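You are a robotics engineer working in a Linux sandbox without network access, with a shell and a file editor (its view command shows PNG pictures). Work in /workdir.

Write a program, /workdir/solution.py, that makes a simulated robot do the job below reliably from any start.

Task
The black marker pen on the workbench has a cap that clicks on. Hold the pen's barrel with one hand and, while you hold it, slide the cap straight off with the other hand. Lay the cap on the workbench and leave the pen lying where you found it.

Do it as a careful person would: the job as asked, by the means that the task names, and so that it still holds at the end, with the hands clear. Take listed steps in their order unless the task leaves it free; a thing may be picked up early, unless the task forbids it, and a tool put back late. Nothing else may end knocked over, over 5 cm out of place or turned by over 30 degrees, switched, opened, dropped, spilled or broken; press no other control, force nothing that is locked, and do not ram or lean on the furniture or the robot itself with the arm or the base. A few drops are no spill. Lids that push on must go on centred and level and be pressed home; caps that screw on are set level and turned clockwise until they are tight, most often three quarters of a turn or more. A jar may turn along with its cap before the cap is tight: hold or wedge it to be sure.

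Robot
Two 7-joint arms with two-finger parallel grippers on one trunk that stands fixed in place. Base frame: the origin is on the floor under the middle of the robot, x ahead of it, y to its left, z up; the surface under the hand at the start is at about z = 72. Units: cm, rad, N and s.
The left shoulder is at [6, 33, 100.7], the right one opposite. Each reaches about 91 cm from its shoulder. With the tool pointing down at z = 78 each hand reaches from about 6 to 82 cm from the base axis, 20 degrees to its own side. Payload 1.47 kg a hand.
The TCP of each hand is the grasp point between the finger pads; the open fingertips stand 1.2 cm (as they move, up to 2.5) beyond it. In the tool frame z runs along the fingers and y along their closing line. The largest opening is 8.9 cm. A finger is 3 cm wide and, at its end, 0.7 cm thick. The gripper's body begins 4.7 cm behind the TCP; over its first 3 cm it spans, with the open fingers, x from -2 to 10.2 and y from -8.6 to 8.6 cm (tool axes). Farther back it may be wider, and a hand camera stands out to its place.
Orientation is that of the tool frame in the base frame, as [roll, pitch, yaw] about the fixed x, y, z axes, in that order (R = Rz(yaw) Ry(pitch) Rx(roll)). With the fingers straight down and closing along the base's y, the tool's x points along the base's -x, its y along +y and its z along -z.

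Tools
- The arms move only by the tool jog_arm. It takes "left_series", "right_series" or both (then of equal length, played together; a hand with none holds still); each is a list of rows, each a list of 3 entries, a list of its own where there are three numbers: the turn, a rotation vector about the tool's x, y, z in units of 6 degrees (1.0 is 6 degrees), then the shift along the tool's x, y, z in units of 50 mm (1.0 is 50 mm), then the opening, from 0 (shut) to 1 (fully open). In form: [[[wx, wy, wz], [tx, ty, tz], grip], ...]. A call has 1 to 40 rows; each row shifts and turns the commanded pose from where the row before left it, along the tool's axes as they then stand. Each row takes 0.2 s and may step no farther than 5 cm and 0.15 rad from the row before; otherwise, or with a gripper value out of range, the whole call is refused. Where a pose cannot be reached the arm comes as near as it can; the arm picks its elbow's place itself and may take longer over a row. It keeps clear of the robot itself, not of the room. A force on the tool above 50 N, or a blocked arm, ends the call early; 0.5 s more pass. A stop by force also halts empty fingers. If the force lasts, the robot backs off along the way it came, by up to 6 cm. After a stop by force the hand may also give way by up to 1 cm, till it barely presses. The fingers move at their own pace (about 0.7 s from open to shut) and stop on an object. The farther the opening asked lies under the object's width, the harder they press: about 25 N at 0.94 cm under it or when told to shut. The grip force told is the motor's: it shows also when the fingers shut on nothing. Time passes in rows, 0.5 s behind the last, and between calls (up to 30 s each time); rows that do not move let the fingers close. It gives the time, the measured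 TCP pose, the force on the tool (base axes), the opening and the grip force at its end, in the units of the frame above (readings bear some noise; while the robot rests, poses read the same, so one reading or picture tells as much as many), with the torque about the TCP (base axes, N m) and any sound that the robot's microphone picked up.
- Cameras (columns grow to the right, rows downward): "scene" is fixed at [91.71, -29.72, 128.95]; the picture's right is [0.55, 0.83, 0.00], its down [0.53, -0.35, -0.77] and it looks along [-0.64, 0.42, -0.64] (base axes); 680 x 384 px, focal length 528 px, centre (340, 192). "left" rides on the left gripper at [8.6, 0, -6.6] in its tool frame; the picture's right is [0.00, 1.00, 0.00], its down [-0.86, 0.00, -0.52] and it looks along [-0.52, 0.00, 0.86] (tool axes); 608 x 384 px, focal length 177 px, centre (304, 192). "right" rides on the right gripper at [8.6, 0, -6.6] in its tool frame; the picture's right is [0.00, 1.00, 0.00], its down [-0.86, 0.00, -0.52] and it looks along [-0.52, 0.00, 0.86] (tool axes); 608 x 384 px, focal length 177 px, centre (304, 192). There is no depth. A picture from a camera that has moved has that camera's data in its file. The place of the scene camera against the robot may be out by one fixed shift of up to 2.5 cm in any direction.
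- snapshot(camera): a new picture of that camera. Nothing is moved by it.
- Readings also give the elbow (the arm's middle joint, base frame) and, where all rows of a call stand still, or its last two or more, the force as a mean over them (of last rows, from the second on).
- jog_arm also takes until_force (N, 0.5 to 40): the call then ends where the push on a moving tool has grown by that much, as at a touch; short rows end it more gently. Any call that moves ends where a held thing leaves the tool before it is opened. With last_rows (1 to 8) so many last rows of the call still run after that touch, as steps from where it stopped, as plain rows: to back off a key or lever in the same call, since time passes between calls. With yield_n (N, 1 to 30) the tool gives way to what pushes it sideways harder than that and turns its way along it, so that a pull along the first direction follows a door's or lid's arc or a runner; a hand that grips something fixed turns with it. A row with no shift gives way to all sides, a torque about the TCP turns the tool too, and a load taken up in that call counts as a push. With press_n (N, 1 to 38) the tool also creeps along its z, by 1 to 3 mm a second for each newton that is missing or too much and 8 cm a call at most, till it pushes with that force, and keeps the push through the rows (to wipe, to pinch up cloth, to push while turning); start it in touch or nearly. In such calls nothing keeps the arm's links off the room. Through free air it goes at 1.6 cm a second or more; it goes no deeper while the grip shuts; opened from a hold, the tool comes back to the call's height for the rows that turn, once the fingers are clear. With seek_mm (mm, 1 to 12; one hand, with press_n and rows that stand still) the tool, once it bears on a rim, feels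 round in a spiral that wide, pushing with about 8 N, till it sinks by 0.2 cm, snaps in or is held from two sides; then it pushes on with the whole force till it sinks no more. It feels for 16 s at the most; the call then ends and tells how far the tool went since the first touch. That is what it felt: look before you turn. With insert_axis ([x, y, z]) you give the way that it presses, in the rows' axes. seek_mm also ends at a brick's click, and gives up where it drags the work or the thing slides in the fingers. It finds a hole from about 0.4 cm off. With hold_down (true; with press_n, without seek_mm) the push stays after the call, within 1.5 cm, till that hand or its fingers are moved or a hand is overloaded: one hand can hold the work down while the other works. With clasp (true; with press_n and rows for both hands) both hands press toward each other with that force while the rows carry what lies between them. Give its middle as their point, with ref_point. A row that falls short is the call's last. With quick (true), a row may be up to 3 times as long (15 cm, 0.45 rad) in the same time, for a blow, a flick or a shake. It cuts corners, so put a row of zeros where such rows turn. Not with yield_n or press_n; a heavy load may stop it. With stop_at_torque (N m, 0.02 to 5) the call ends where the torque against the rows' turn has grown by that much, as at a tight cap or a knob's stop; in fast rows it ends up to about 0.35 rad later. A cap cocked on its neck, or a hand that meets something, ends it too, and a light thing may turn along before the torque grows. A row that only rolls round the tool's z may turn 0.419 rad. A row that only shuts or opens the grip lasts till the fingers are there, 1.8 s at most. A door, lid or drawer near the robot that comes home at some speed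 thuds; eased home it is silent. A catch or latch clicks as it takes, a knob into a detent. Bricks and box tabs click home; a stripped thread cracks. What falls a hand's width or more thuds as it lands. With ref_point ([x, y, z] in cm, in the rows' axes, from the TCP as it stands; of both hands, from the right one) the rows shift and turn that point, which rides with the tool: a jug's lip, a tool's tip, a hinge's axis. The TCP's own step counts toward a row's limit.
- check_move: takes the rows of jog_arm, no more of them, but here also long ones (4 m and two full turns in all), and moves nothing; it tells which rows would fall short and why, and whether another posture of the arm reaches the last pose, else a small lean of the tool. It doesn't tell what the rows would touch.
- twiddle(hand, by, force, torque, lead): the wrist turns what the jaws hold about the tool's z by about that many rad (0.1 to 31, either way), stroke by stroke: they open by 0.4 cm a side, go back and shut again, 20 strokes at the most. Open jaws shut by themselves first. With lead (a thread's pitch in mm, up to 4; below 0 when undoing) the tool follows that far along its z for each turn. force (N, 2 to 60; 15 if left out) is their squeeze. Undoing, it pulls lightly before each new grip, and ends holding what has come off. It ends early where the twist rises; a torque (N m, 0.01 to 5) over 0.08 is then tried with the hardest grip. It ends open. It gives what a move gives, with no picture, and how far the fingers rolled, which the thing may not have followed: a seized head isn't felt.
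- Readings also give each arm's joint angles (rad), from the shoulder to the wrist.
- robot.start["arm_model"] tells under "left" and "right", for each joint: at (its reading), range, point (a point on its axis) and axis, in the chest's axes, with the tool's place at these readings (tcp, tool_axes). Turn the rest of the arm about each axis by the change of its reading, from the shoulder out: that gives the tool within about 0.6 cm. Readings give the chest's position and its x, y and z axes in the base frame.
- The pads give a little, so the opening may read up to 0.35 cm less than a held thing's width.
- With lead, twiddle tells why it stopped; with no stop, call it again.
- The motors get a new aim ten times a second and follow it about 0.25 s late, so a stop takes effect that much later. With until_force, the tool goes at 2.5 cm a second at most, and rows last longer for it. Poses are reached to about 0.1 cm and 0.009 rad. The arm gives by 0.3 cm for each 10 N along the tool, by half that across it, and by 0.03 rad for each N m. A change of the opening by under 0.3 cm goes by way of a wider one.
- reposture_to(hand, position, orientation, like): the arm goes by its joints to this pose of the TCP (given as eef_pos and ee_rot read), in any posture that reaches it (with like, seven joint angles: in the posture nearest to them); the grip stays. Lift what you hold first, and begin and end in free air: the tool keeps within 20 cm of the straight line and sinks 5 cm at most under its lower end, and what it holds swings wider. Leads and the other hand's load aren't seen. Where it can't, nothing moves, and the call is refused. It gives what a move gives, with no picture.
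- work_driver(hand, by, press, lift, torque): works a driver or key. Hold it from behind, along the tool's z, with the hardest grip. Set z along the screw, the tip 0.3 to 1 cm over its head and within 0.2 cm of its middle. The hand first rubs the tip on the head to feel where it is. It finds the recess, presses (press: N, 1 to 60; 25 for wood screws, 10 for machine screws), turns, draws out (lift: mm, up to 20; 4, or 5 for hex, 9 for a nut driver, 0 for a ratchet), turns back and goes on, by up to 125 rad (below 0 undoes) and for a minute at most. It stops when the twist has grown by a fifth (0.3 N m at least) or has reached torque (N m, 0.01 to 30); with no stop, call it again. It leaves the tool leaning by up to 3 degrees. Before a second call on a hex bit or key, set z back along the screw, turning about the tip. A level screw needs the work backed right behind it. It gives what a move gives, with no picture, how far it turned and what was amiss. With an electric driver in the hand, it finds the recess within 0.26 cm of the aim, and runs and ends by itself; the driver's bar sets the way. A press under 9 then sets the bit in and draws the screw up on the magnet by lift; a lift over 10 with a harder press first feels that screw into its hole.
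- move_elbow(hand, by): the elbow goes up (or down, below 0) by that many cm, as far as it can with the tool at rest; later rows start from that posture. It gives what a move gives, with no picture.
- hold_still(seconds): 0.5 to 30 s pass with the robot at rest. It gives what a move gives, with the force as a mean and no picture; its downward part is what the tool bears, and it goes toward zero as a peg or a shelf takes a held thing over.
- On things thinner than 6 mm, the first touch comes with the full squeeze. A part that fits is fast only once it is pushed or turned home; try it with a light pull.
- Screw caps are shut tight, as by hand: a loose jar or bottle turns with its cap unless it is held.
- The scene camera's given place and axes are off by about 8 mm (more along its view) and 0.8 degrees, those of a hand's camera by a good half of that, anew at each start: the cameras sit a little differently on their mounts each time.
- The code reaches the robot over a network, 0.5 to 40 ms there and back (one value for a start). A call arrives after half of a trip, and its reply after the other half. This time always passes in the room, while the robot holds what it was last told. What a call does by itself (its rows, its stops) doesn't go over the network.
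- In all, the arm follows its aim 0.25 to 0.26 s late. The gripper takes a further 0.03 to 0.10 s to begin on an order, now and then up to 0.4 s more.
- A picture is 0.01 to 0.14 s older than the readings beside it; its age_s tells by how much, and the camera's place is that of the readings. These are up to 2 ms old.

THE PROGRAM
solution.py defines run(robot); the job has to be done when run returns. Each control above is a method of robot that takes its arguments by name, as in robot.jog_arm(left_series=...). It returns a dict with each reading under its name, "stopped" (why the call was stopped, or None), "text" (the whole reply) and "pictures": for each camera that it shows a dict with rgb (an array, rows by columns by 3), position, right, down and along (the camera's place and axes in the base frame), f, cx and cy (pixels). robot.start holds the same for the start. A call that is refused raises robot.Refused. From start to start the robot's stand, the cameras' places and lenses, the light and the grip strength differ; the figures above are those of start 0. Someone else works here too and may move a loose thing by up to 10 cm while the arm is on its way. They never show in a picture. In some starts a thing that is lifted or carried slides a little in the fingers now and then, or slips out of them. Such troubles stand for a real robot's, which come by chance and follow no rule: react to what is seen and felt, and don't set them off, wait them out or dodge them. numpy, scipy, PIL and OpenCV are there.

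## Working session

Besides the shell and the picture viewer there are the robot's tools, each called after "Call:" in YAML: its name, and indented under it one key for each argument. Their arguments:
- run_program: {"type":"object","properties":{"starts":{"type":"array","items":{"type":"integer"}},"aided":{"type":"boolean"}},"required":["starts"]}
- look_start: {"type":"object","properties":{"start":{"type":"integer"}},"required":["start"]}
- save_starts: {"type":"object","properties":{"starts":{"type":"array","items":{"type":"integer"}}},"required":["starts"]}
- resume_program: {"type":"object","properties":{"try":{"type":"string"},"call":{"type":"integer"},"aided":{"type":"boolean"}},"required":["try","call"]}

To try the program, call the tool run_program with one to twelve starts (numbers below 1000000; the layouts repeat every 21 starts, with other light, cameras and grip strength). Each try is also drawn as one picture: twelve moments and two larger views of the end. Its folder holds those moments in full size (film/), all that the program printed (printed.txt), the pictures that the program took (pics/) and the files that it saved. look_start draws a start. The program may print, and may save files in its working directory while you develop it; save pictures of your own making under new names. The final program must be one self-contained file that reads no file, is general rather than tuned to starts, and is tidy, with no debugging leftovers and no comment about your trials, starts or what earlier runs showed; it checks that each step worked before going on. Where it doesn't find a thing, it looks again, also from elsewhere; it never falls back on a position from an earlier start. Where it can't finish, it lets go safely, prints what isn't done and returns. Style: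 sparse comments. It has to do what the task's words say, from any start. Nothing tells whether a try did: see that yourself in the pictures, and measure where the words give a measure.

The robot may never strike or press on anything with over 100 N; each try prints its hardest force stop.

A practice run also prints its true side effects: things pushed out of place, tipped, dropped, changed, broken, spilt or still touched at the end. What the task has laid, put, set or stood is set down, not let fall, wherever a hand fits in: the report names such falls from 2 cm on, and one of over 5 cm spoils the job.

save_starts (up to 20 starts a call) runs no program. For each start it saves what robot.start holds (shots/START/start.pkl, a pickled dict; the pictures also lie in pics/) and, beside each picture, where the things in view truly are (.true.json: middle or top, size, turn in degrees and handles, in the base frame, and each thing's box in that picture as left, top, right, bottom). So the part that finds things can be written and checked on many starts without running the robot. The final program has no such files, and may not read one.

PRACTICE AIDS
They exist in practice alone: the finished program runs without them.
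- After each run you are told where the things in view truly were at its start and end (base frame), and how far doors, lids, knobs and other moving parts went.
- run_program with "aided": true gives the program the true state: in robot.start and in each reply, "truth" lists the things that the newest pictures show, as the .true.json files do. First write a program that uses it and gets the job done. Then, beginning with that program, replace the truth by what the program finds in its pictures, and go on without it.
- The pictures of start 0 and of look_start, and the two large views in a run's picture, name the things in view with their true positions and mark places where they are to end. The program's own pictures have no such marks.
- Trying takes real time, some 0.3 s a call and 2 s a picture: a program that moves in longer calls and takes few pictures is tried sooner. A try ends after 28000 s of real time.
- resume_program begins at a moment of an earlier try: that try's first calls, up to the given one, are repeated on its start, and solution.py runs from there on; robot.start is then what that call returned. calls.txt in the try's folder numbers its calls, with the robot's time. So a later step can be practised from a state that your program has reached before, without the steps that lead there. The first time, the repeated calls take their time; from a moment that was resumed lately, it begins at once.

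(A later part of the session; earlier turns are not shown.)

View /workdir/dev/ov0.png

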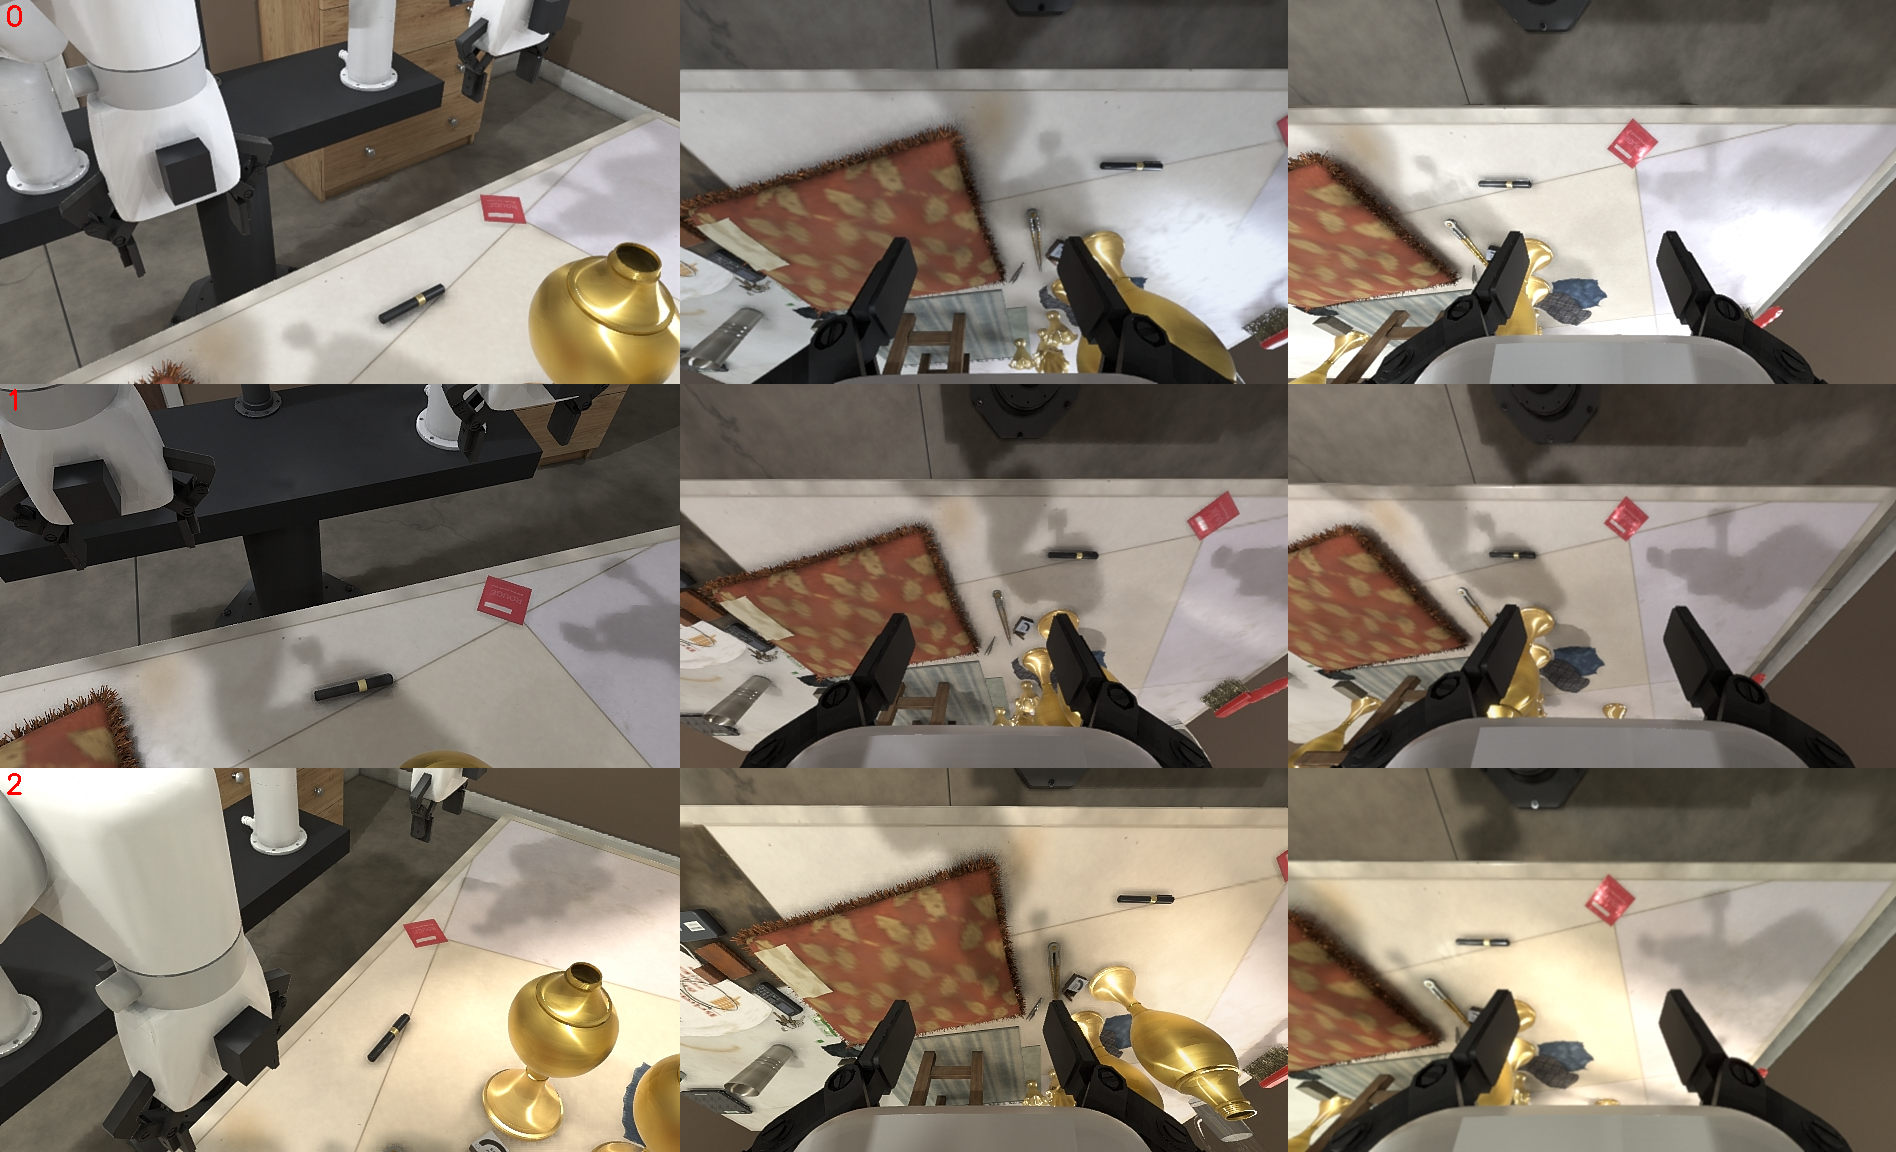

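View /workdir/dev/ov3.png

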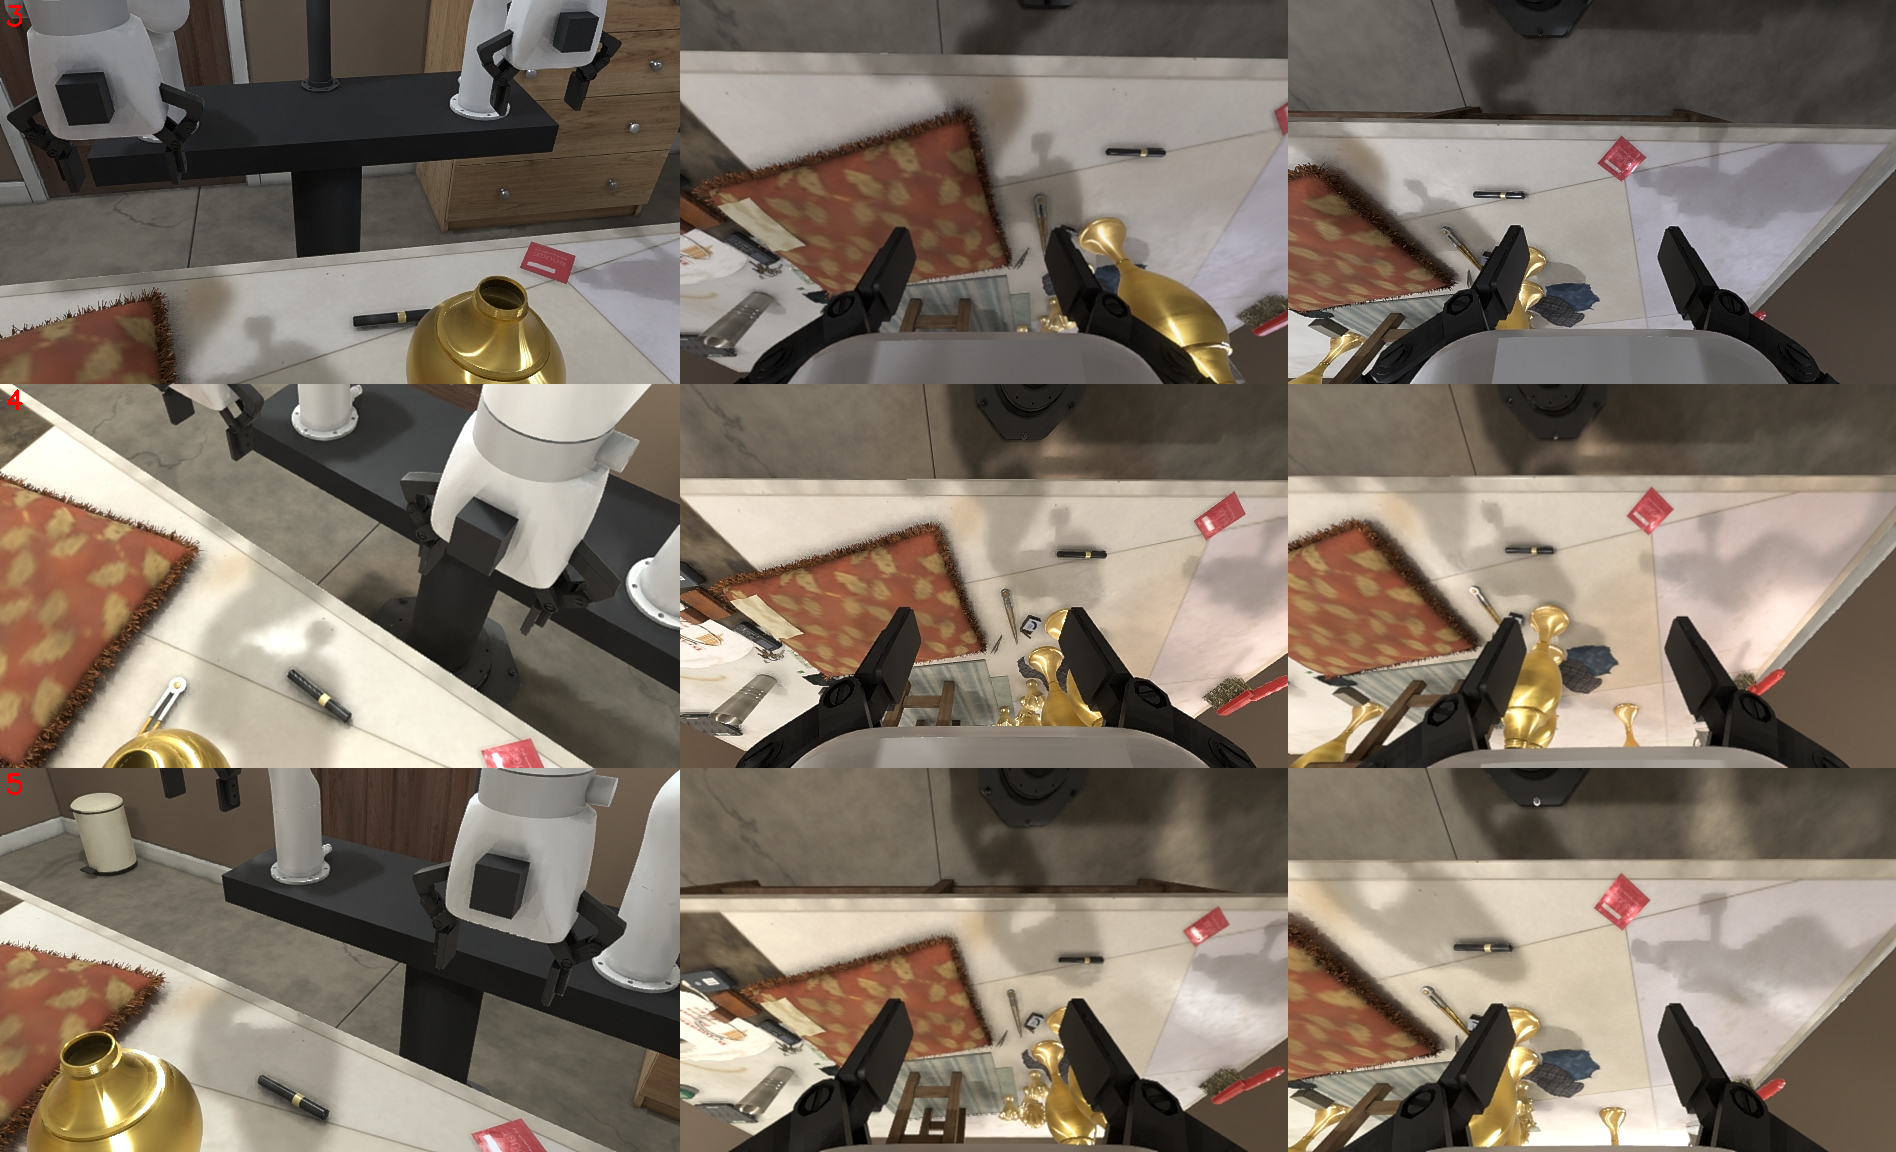

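View /workdir/dev/ov6.png

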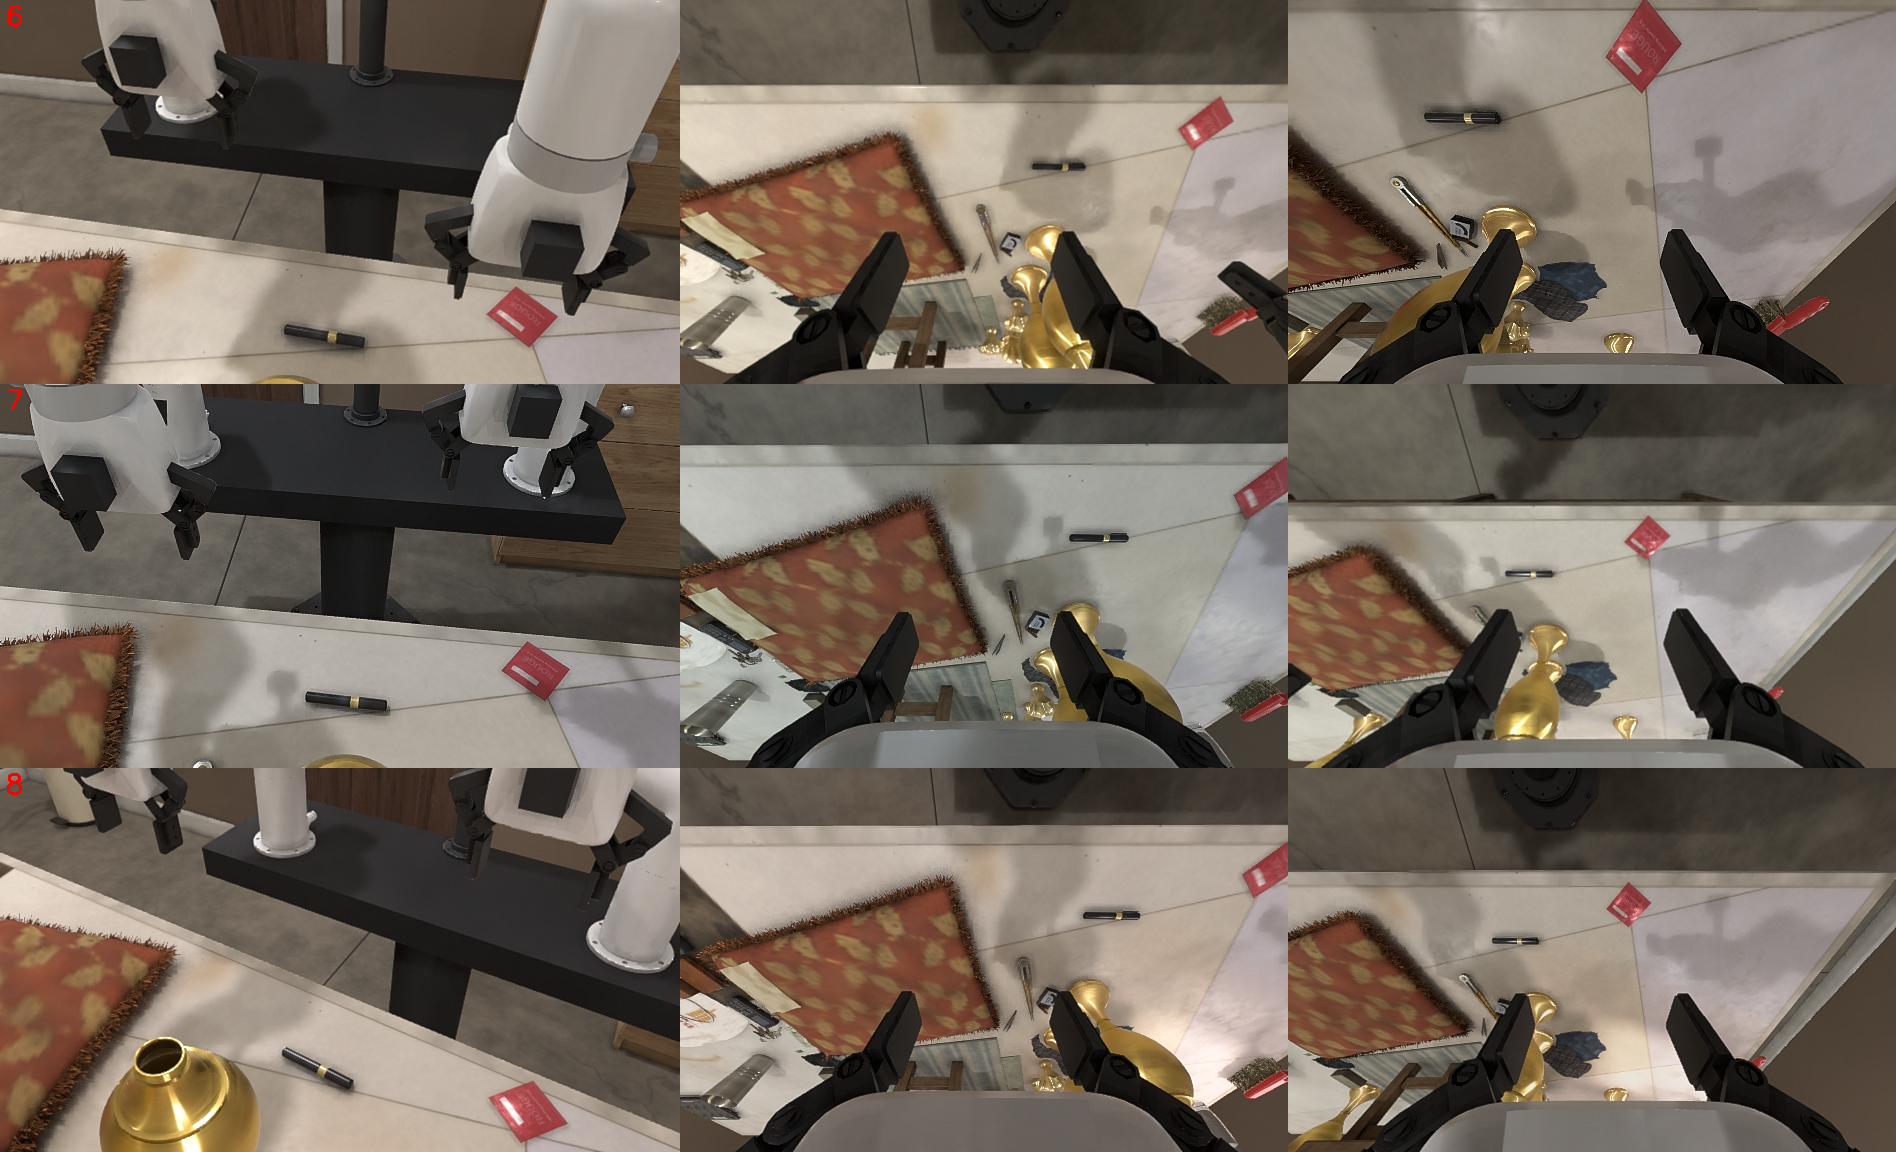

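View /workdir/dev/ov9.png

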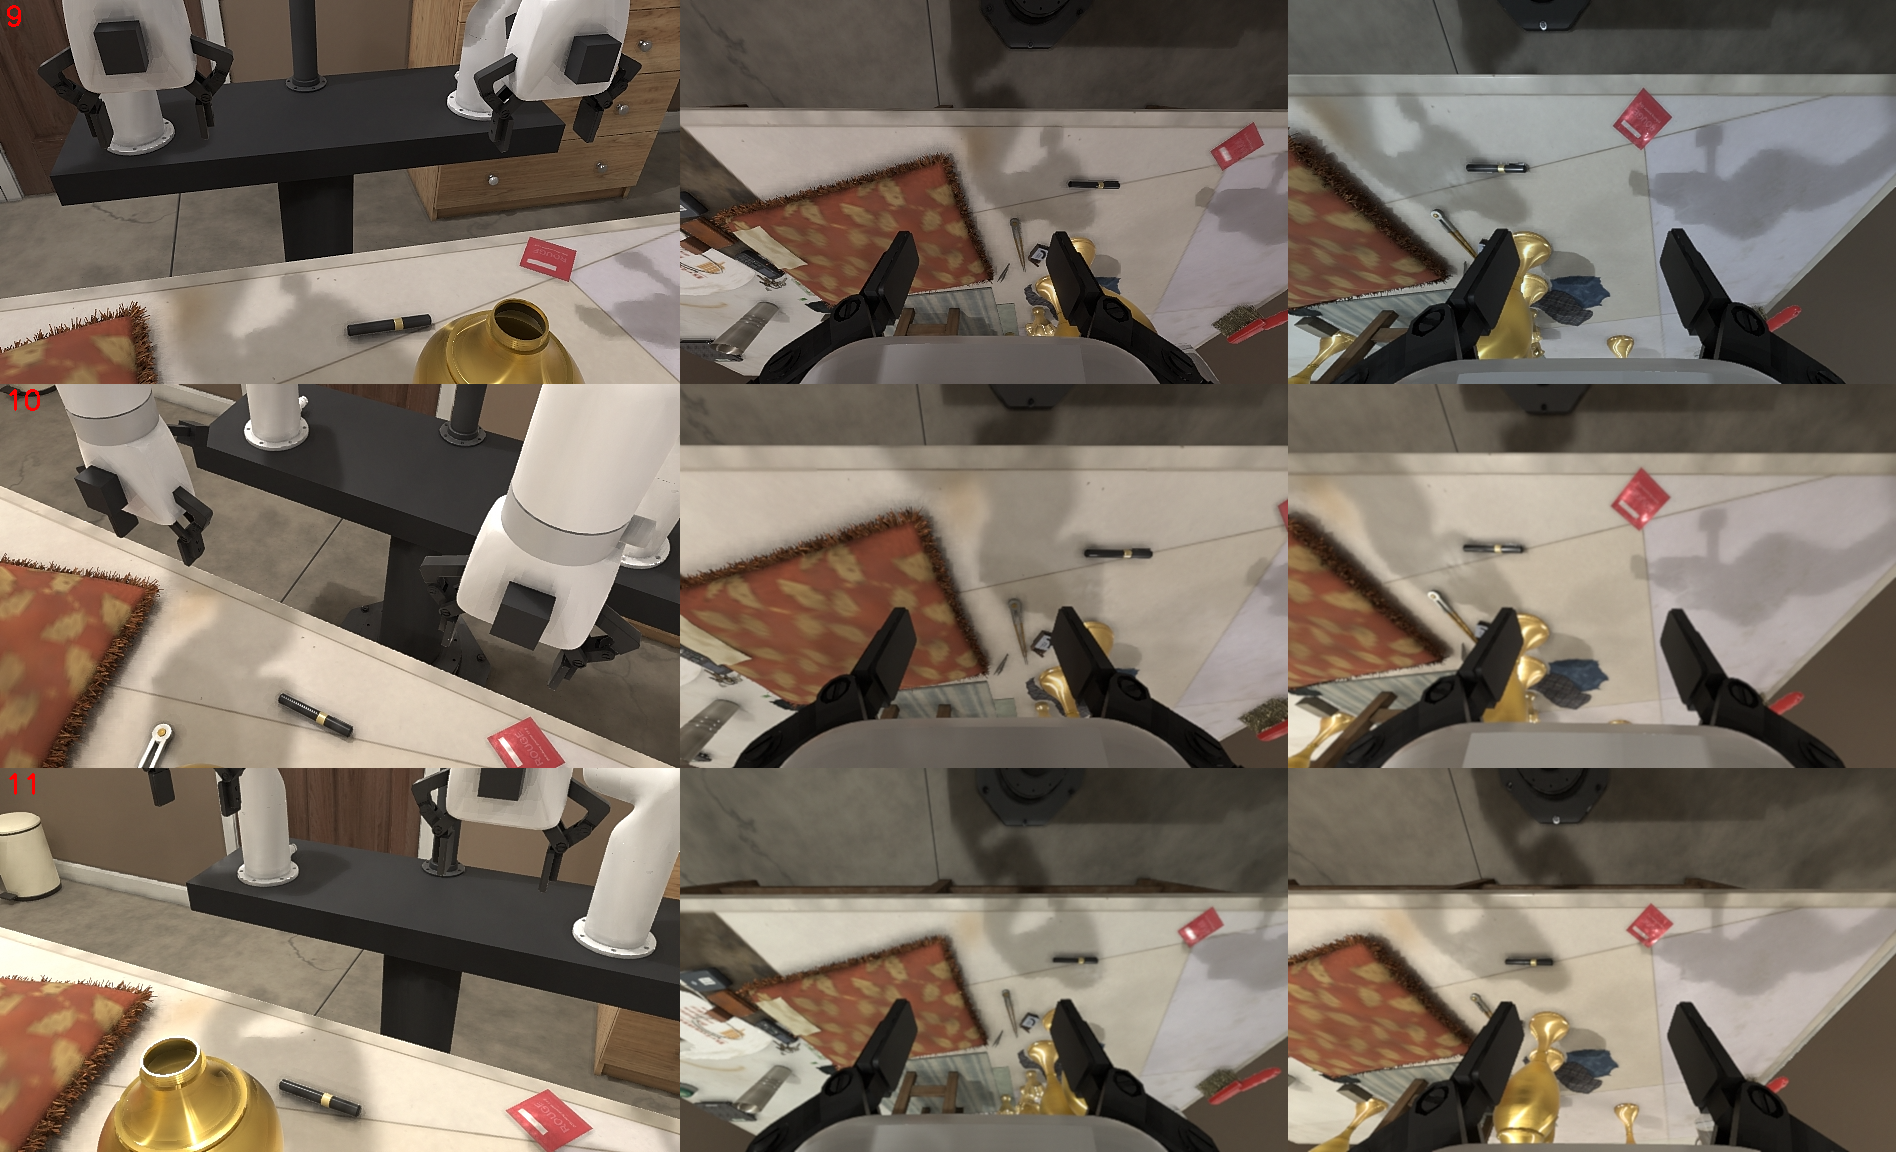

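View /workdir/dev/ov12.png

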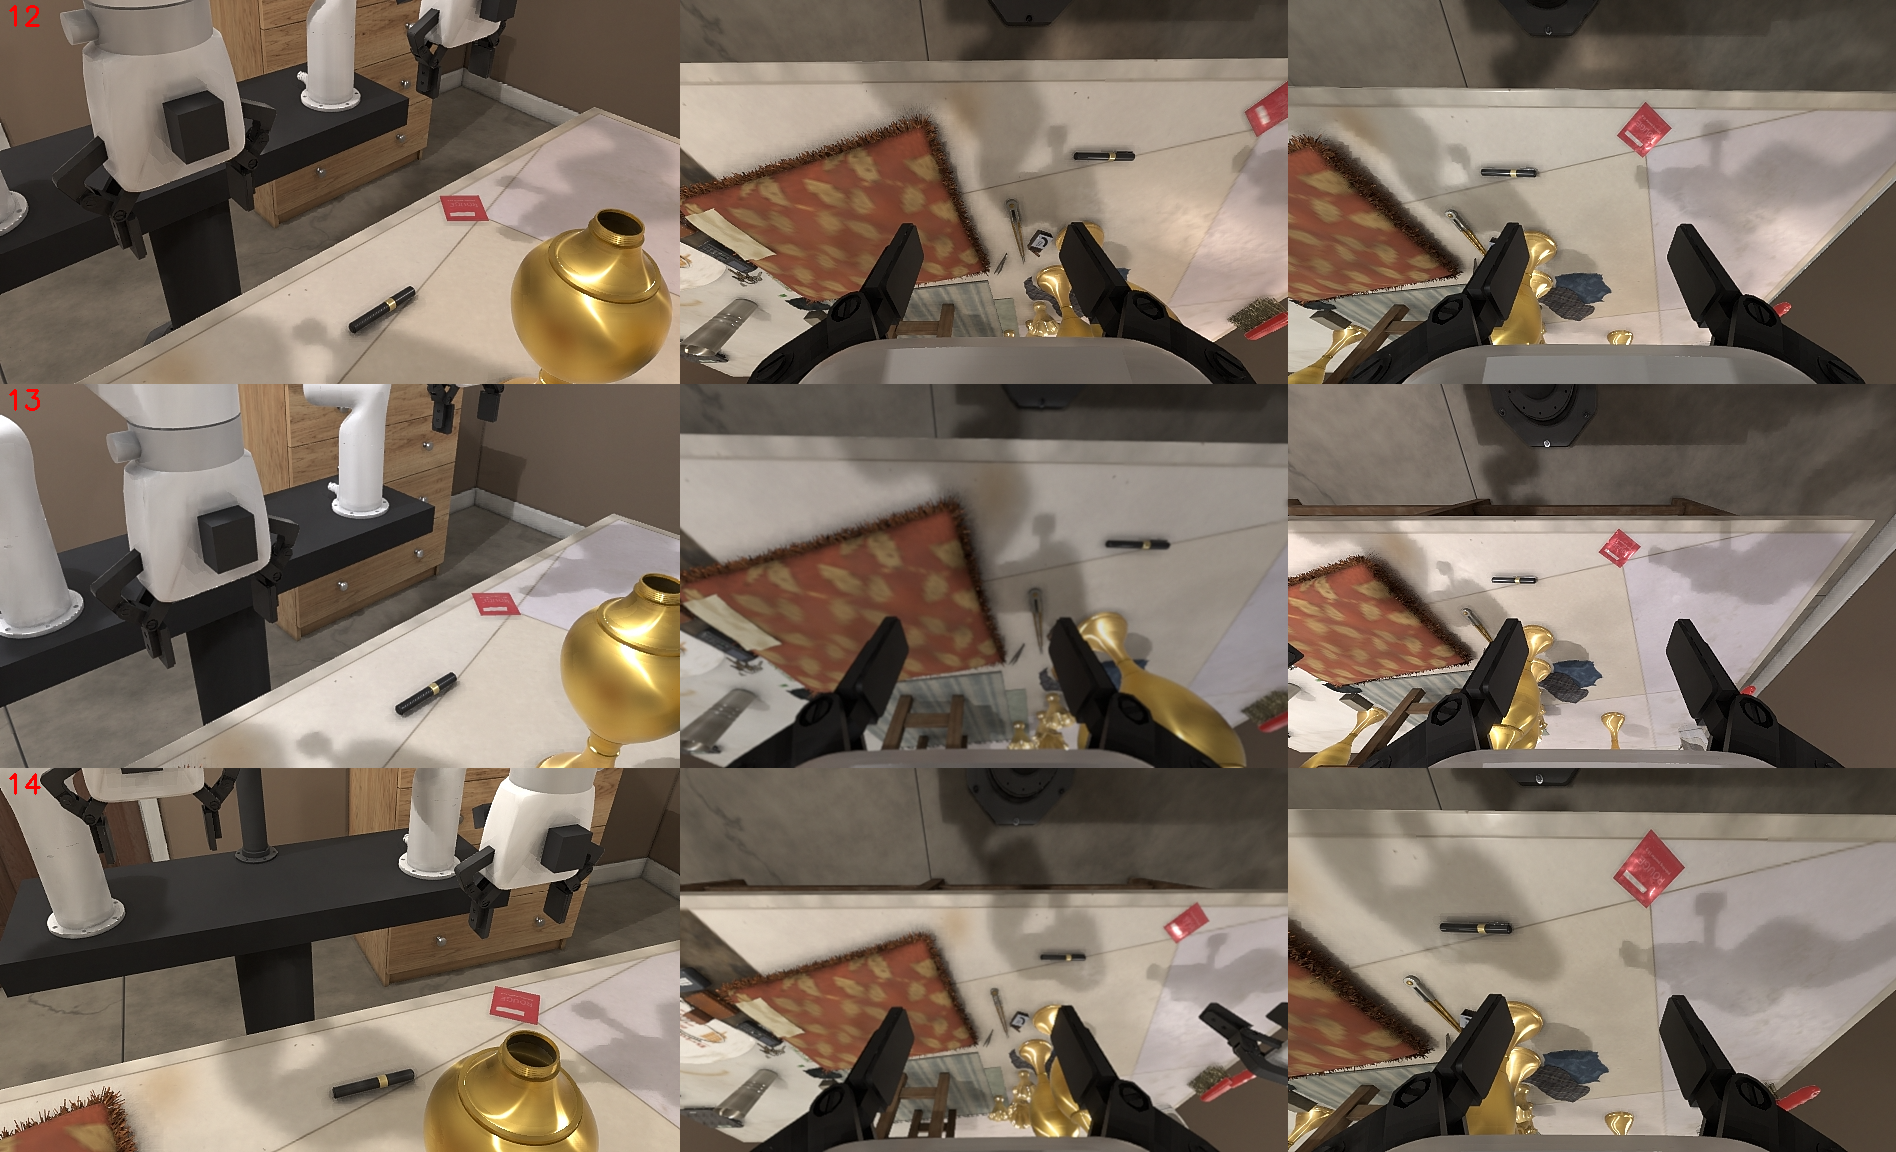

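View /workdir/dev/ov15.png

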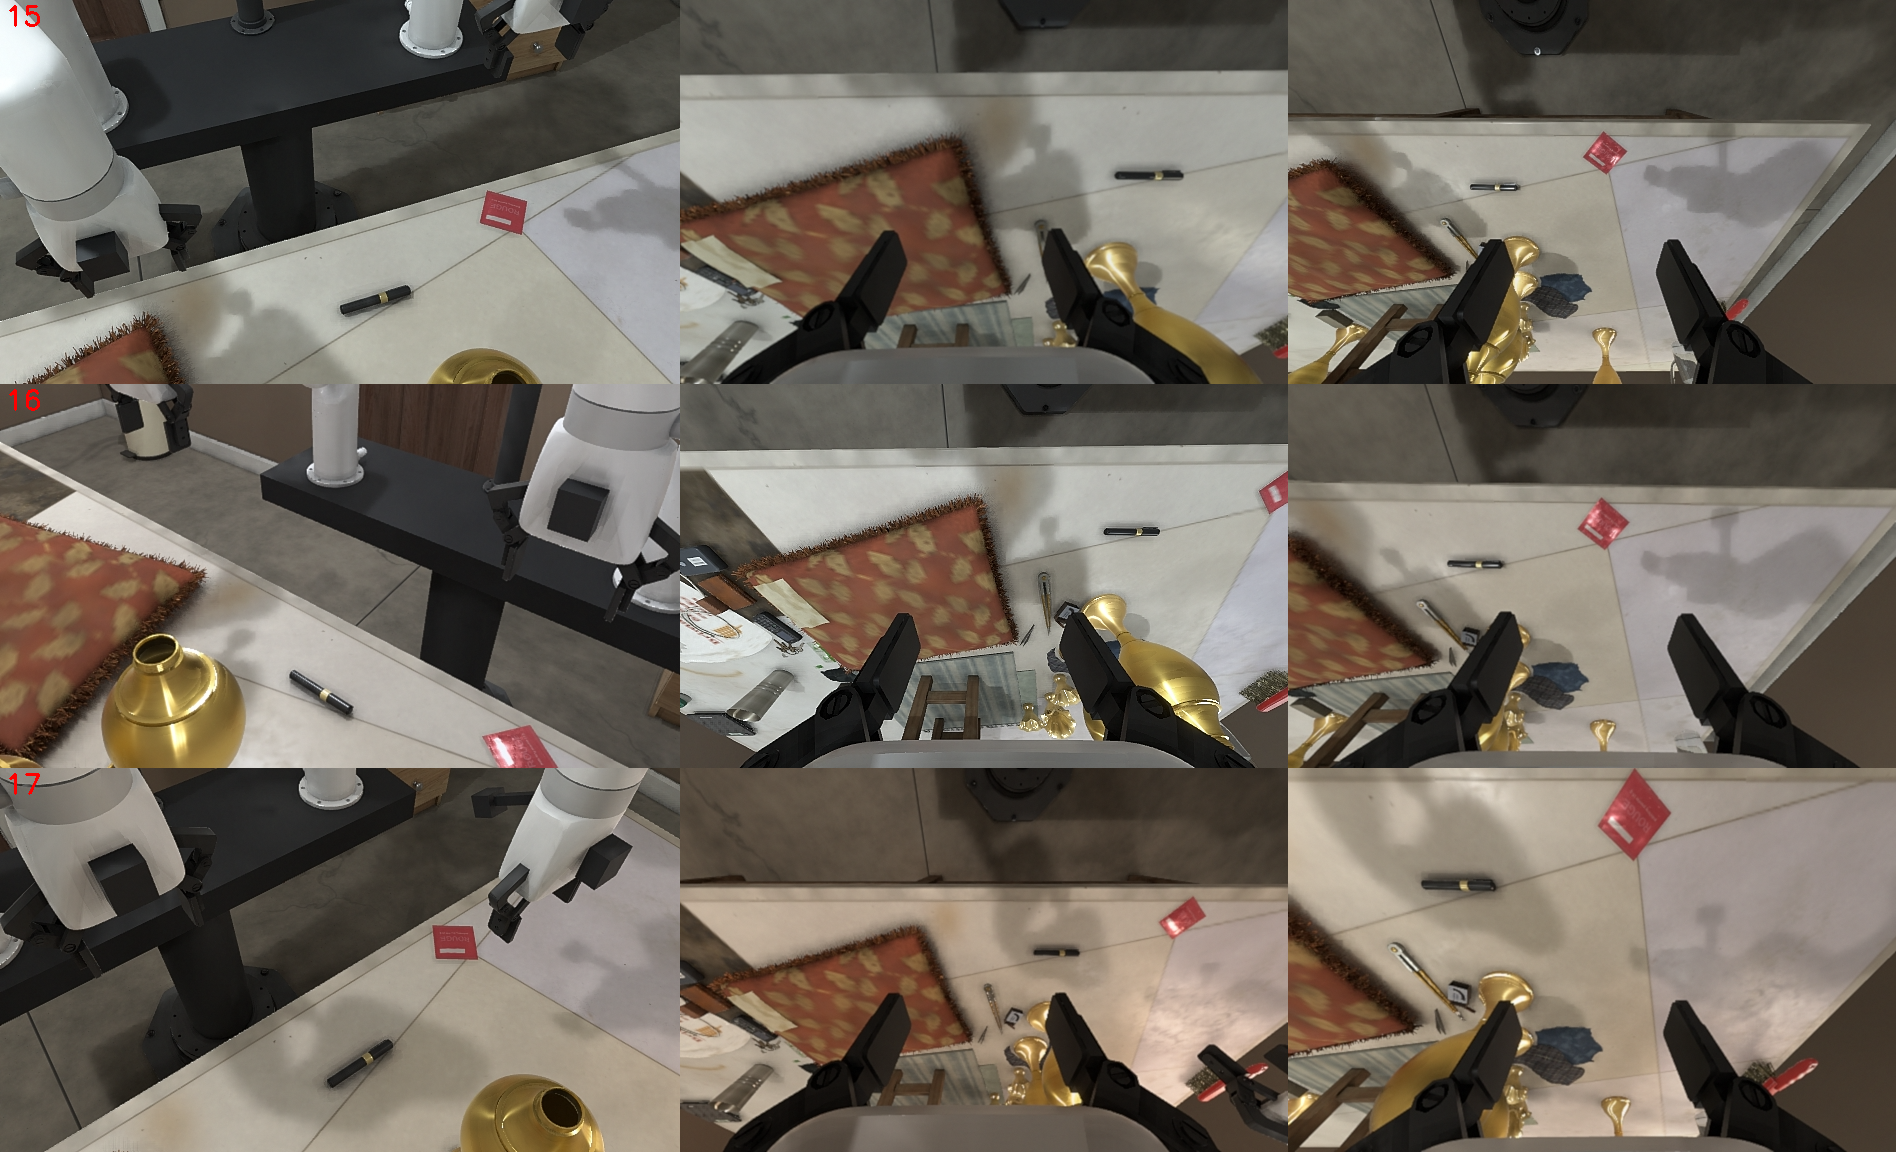

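View /workdir/dev/ov18.png

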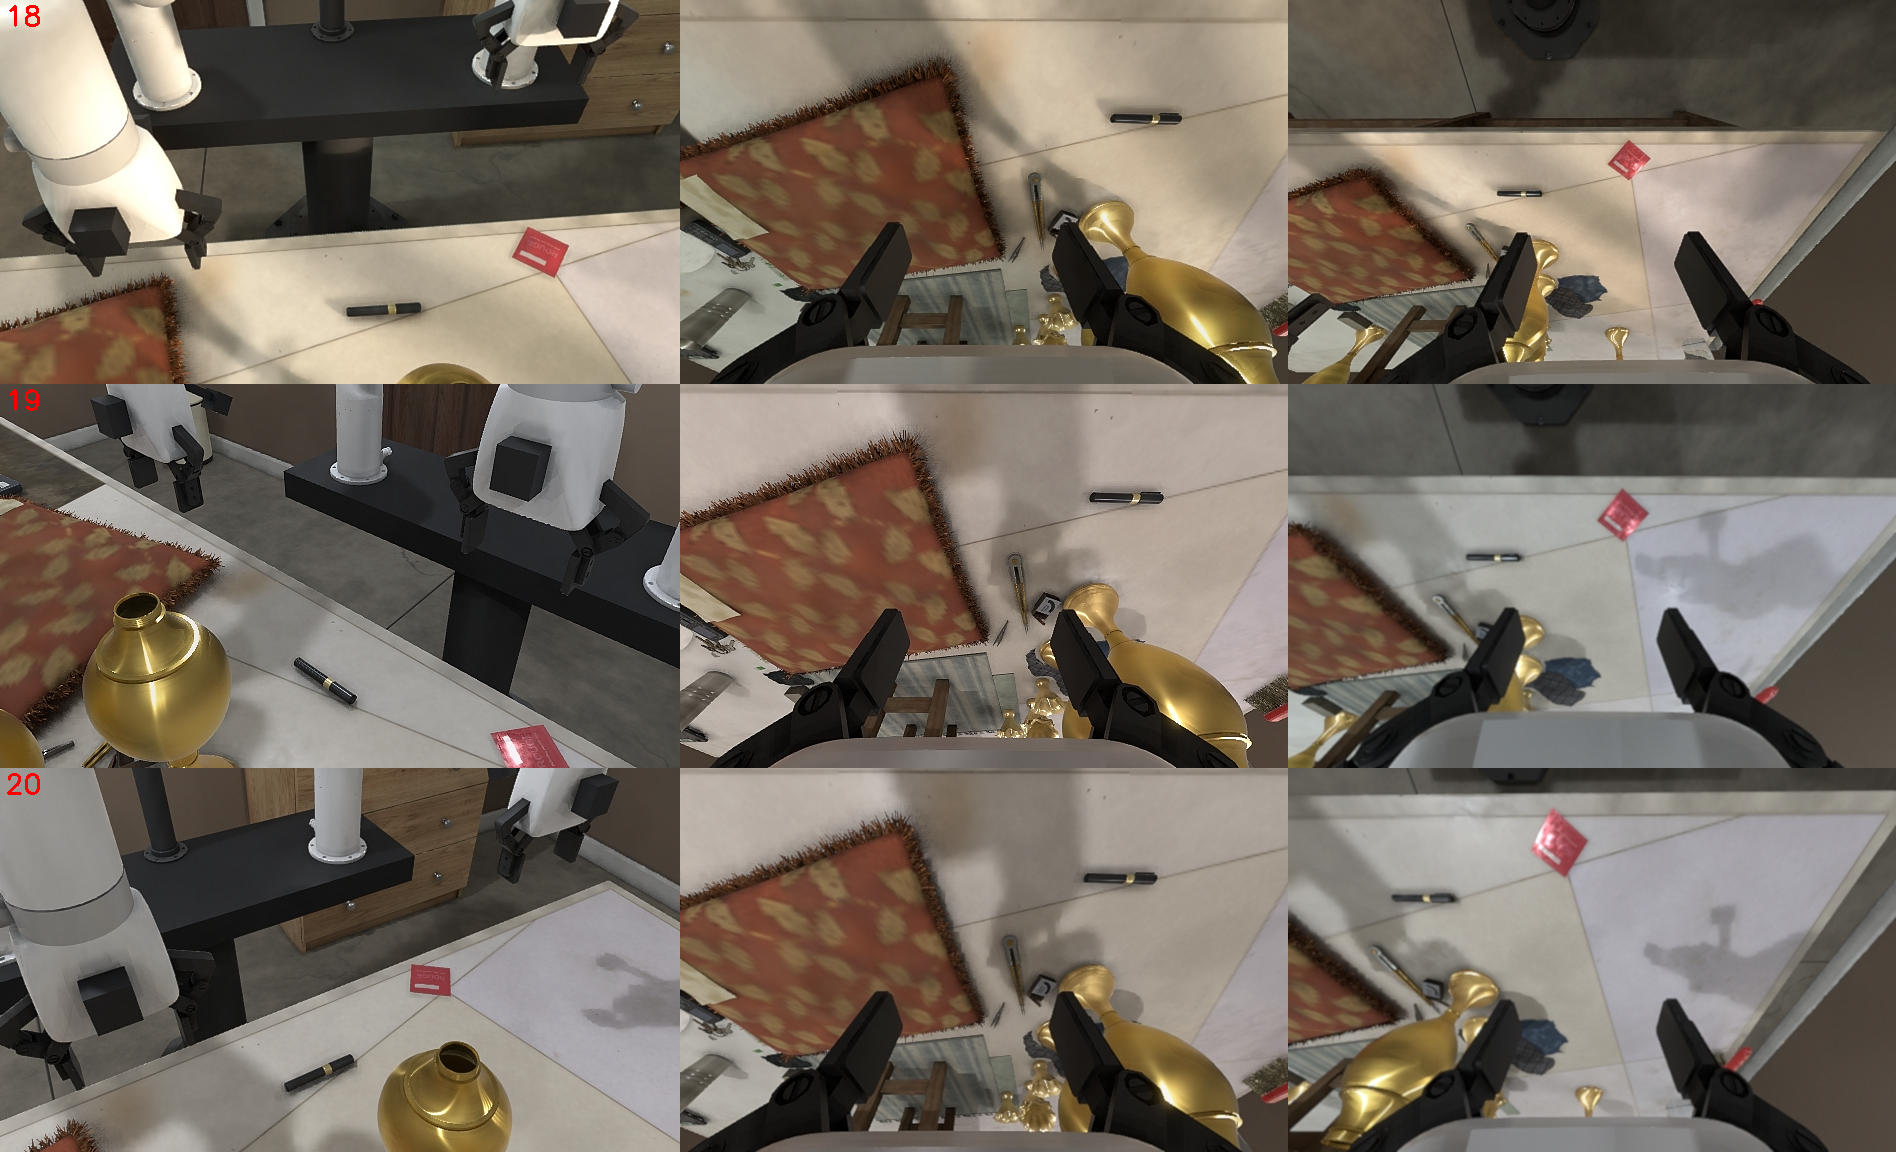

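```bash
cd /workdir; cat > dev/lib.py <<'E'
import numpy as np, cv2, pickle
from scipy.spatial.transform import Rotation as Rot
def pose(r,h): return np.array(r[h+'_eef_pos'],float), Rot.from_euler('xyz',r[h+'_ee_rot']).as_matrix()
def rows(p0,R0,p1,R1,g,step=3.0,turn=0.12,n=None):
    w=Rot.from_matrix(R0.T@R1).as_rotvec()
    if n is None: n=int(max(1,np.ceil(np.linalg.norm(p1-p0)/step),np.ceil(np.linalg.norm(w)/turn)))
    out=[];R=R0
    for k in range(n):
        out.append([(w/n/np.radians(6)).tolist(),(R.T@(p1-p0)/n/5).tolist(),g]);R=R@Rot.from_rotvec(w/n).as_matrix()
    return out
def frame(out,tilt):
    out=np.array([out[0],out[1],0.]);out/=np.linalg.norm(out)
    z=-np.cos(tilt)*np.array([0,0,1.])-np.sin(tilt)*out
    x=np.cos(tilt)*out-np.sin(tilt)*np.array([0,0,1.])
    return np.c_[x,np.cross(z,x),z]
def eul(R): return Rot.from_matrix(R).as_euler('xyz').tolist()
class B:
    def __init__(s,robot):
        s.r=robot;s.l=robot.start;s.g={h:min(1,s.l[h+'_finger_gap']/8.88) for h in('left','right')}
    def go(s,h,p,R=None,g=None,step=3.0,show=True,**kw):
        p0,R0=pose(s.l,h)
        if g is not None:s.g[h]=g
        rr=rows(p0,R0,np.array(p,float),R0 if R is None else R,s.g[h],step)
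        s.l=s.r.jog_arm(**{h+'_series':rr},**kw)
        if show:print('GO',h,np.round(p,2),s.l['text'],list(s.l.get('pictures',{})),'\n')
        return s.l
    def grip(s,h,g):
        s.g[h]=g;s.l=s.r.jog_arm(**{h+'_series':[[[0,0,0],[0,0,0],g]]});print('GRIP',h,g,s.l['text'],'\n')
    def rep(s,h,p,R,**kw):
        s.l=s.r.reposture_to(hand=h,position=list(map(float,p)),orientation=eul(R),**kw);print('REP',h,s.l['text'],'\n')
    def snap(s,c,name):
        r=s.r.snapshot(camera=c);pickle.dump(r,open(name+'.pkl','wb'));return r
E
cat dev/lib.py > solution.py; cat >> solution.py <<'E'
def run(robot):
    b=B(robot)
    print(robot.start.keys())
    b.rep('right',[50,-18,90],frame([0,-1],0))
    b.rep('left',[50,22,90],frame([0,1],0))
    r=b.snap('left','a0'); print(r.keys(), r['text'])
    b.snap('scene','a1')
    b.go('right',[52,-10,84],g=0.4)
    b.go('left',[52,14,84],g=0.4)
    b.snap('scene','a2')
    for t in (0,5,10,15,20,25):
        b.go('right',[52,-8,84],frame([0,-1],np.radians(t)),show=False)
        b.go('left',[52,14,84],frame([0,1],np.radians(t)),show=False)
        p,R=pose(b.l,'left')
        rr=rows(p,R,p+[0,-20,0],R,0.4,step=0.5)
        print('tilt',t,robot.check_move(left_series=rr)['text'])
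    b.snap('scene','a3')
E
```

```text
(no output)
```

Call:
run_program:
  starts: [7]
  aided: true

```text
start 7: the program ran to its end; ended at 22 s after 26 calls; force stops 0; side effects: none; picture: runs/003_start7/film.png
truly, at the start (base frame, cm): marker pen middle [55.1, 1.7, 72.8], turned 0.0 degrees; rouge packet middle [47.3, 27.2, 72.3], turned -128.0 degrees; marker cap middle [55.1, 5.6, 72.8], turned 0.0 degrees; dividers leg middle [71.9, -12.4, 72.4], turned to 0.0 degrees (shut 0.0, open 70.0); brass dividers middle [75.1, -11.1, 72.4], turned 14.0 degrees; brass vase middle [76.4, 3.7, 85.6], turned 10.0 degrees; small card box middle [75.8, -5.7, 72.8], turned -22.0 degrees; card box tray middle [77.3, -6.3, 72.6], slid to 1.7 (shut 0.0, open 3.2); tweezers arm middle [85.5, -15.1, 72.4], turned to -0.0 degrees (shut 0.0, open 6.0); fringed seat cushion middle [74.2, -49.3, 74.7]
truly, at the end (base frame, cm): marker pen middle [55.1, 1.7, 72.8], turned 0.0 degrees; marker cap middle [55.1, 5.6, 72.8], turned 0.0 degrees; rouge packet middle [47.3, 27.2, 72.3], turned -128.0 degrees; brass dividers middle [75.1, -11.1, 72.4], turned 14.0 degrees; dividers leg middle [71.9, -12.4, 72.4], turned to 0.0 degrees (shut 0.0, open 70.0); small card box middle [75.8, -5.7, 72.8], turned -22.0 degrees; brass vase middle [76.4, 3.7, 85.6], turned 10.0 degrees; card box tray middle [77.3, -6.3, 72.6], slid to 1.7 (shut 0.0, open 3.2); centre punch middle [80.6, -6.7, 72.3], turned -136.0 degrees; brass vase middle [91.8, 1.1, 85.6], turned -40.0 degrees
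truly, parts that move: dividers leg turns from 0 (shut) to 70 (open) degrees: 0 at the start, 0 to 0 on the way, 0 at the end; card box tray slides from 0 (shut) to 32 (open) mm: 17 at the start, 17 to 17 on the way, 17 at the end; tweezers arm turns from 0 (shut) to 6 (open) degrees: -0 at the start, -0 to -0 on the way, -0 at the end
 1.445, 1.148]
right_elbow: [9.13, -7.33, 115.34]
chest position: [0.01, -0.01, 100.7]
chest axes: [[1.0, 0.0, 0.0], [0.0, 1.0, 0.0], [0.0, 0.0, 1.0]] 

dict_keys(['stopped', 'text', 'taken', 'truth', 'pictures']) taken
GO right [ 52 -10  84] clock: 11.9
left_eef_pos: [49.98, 22.01, 89.99]
left_ee_rot: [3.14, -0.002, 1.567]
left_wrist_force: [0.8, -0.2, 0.5]
left_wrist_torque: [-0.01, 0.02, 0.01]
left_finger_gap: 8.9
left_grip_force: 0.1
left_joint angles: [0.339, 0.028, -0.094, 2.213, 0.002, 0.901, 1.812]
left_elbow: [11.98, 31.74, 129.94]
right_eef_pos: [51.9, -10.01, 83.85]
right_ee_rot: [-3.141, 0.002, -1.571]
right_wrist_force: [-0.6, 0.5, 0.3]
right_wrist_torque: [0.0, -0.01, -0.02]
right_finger_gap: 3.5
right_grip_force: 0.1
right_joint angles: [-1.515, -1.162, 1.618, 1.943, 1.204, 1.386, 1.297]
right_elbow: [9.42, -5.79, 112.13]
right joints allow a turn about the tool's z of: [1.745, -4.887]
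chest position: [0.01, -0.01, 100.7]
chest axes: [[1.0, 0.0, 0.0], [0.0, 1.0, 0.0], [0.0, 0.0, 1.0]] [] 

GO left [52 14 84] clock: 13.2
left_eef_pos: [52.07, 13.95, 84.24]
left_ee_rot: [-3.138, -0.002, 1.569]
left_wrist_force: [0.3, -0.1, 1.1]
left_wrist_torque: [0.02, 0.03, 0.0]
left_finger_gap: 3.55
left_grip_force: 0.0
left_joint angles: [0.419, 0.26, -0.028, 2.096, 0.009, 0.789, 1.955]
left_elbow: [17.42, 27.88, 127.61]
right_eef_pos: [51.86, -10.02, 83.86]
right_ee_rot: [-3.141, 0.002, -1.571]
right_wrist_force: [-0.6, 0.0, -0.2]
right_wrist_torque: [0.02, 0.0, -0.03]
right_finger_gap: 3.5
right_grip_force: 0.1
right_joint angles: [-1.513, -1.162, 1.616, 1.944, 1.203, 1.386, 1.299]
right_elbow: [9.42, -5.79, 112.13]
left joints allow a turn about the tool's z of: [5.76, -1.222]
chest position: [0.0, -0.01, 100.7]
chest axes: [[1.0, 0.0, 0.0001], [0.0, 1.0, 0.0], [-0.0001, 0.0, 1.0]] [] 

tilt 0 left hand would fall short: row 27, 28, 29, 30, 31, 32, 33, 34, 35, 36, 37, 38, 39, 40 (row 27: the arm would meet the other arm; short by 0.5 cm and 0.0 rad; no clear posture reaches the last pose from here; it does with the tool turned by [-0.367, -0.367, 0.0] rad about the base axes)
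tilt 5 left hand would fall short: row 34, 35, 36, 37, 38, 39, 40 (row 34: the arm would meet the other arm; short by 0.4 cm and 0.0 rad; no clear posture reaches the last pose from here; it does with the tool turned by [-0.262, 0.0, 0.0] rad about the base axes)
tilt 10 every row is in reach
tilt 15 every row is in reach
tilt 20 every row is in reach
tilt 25 every row is in reach
```

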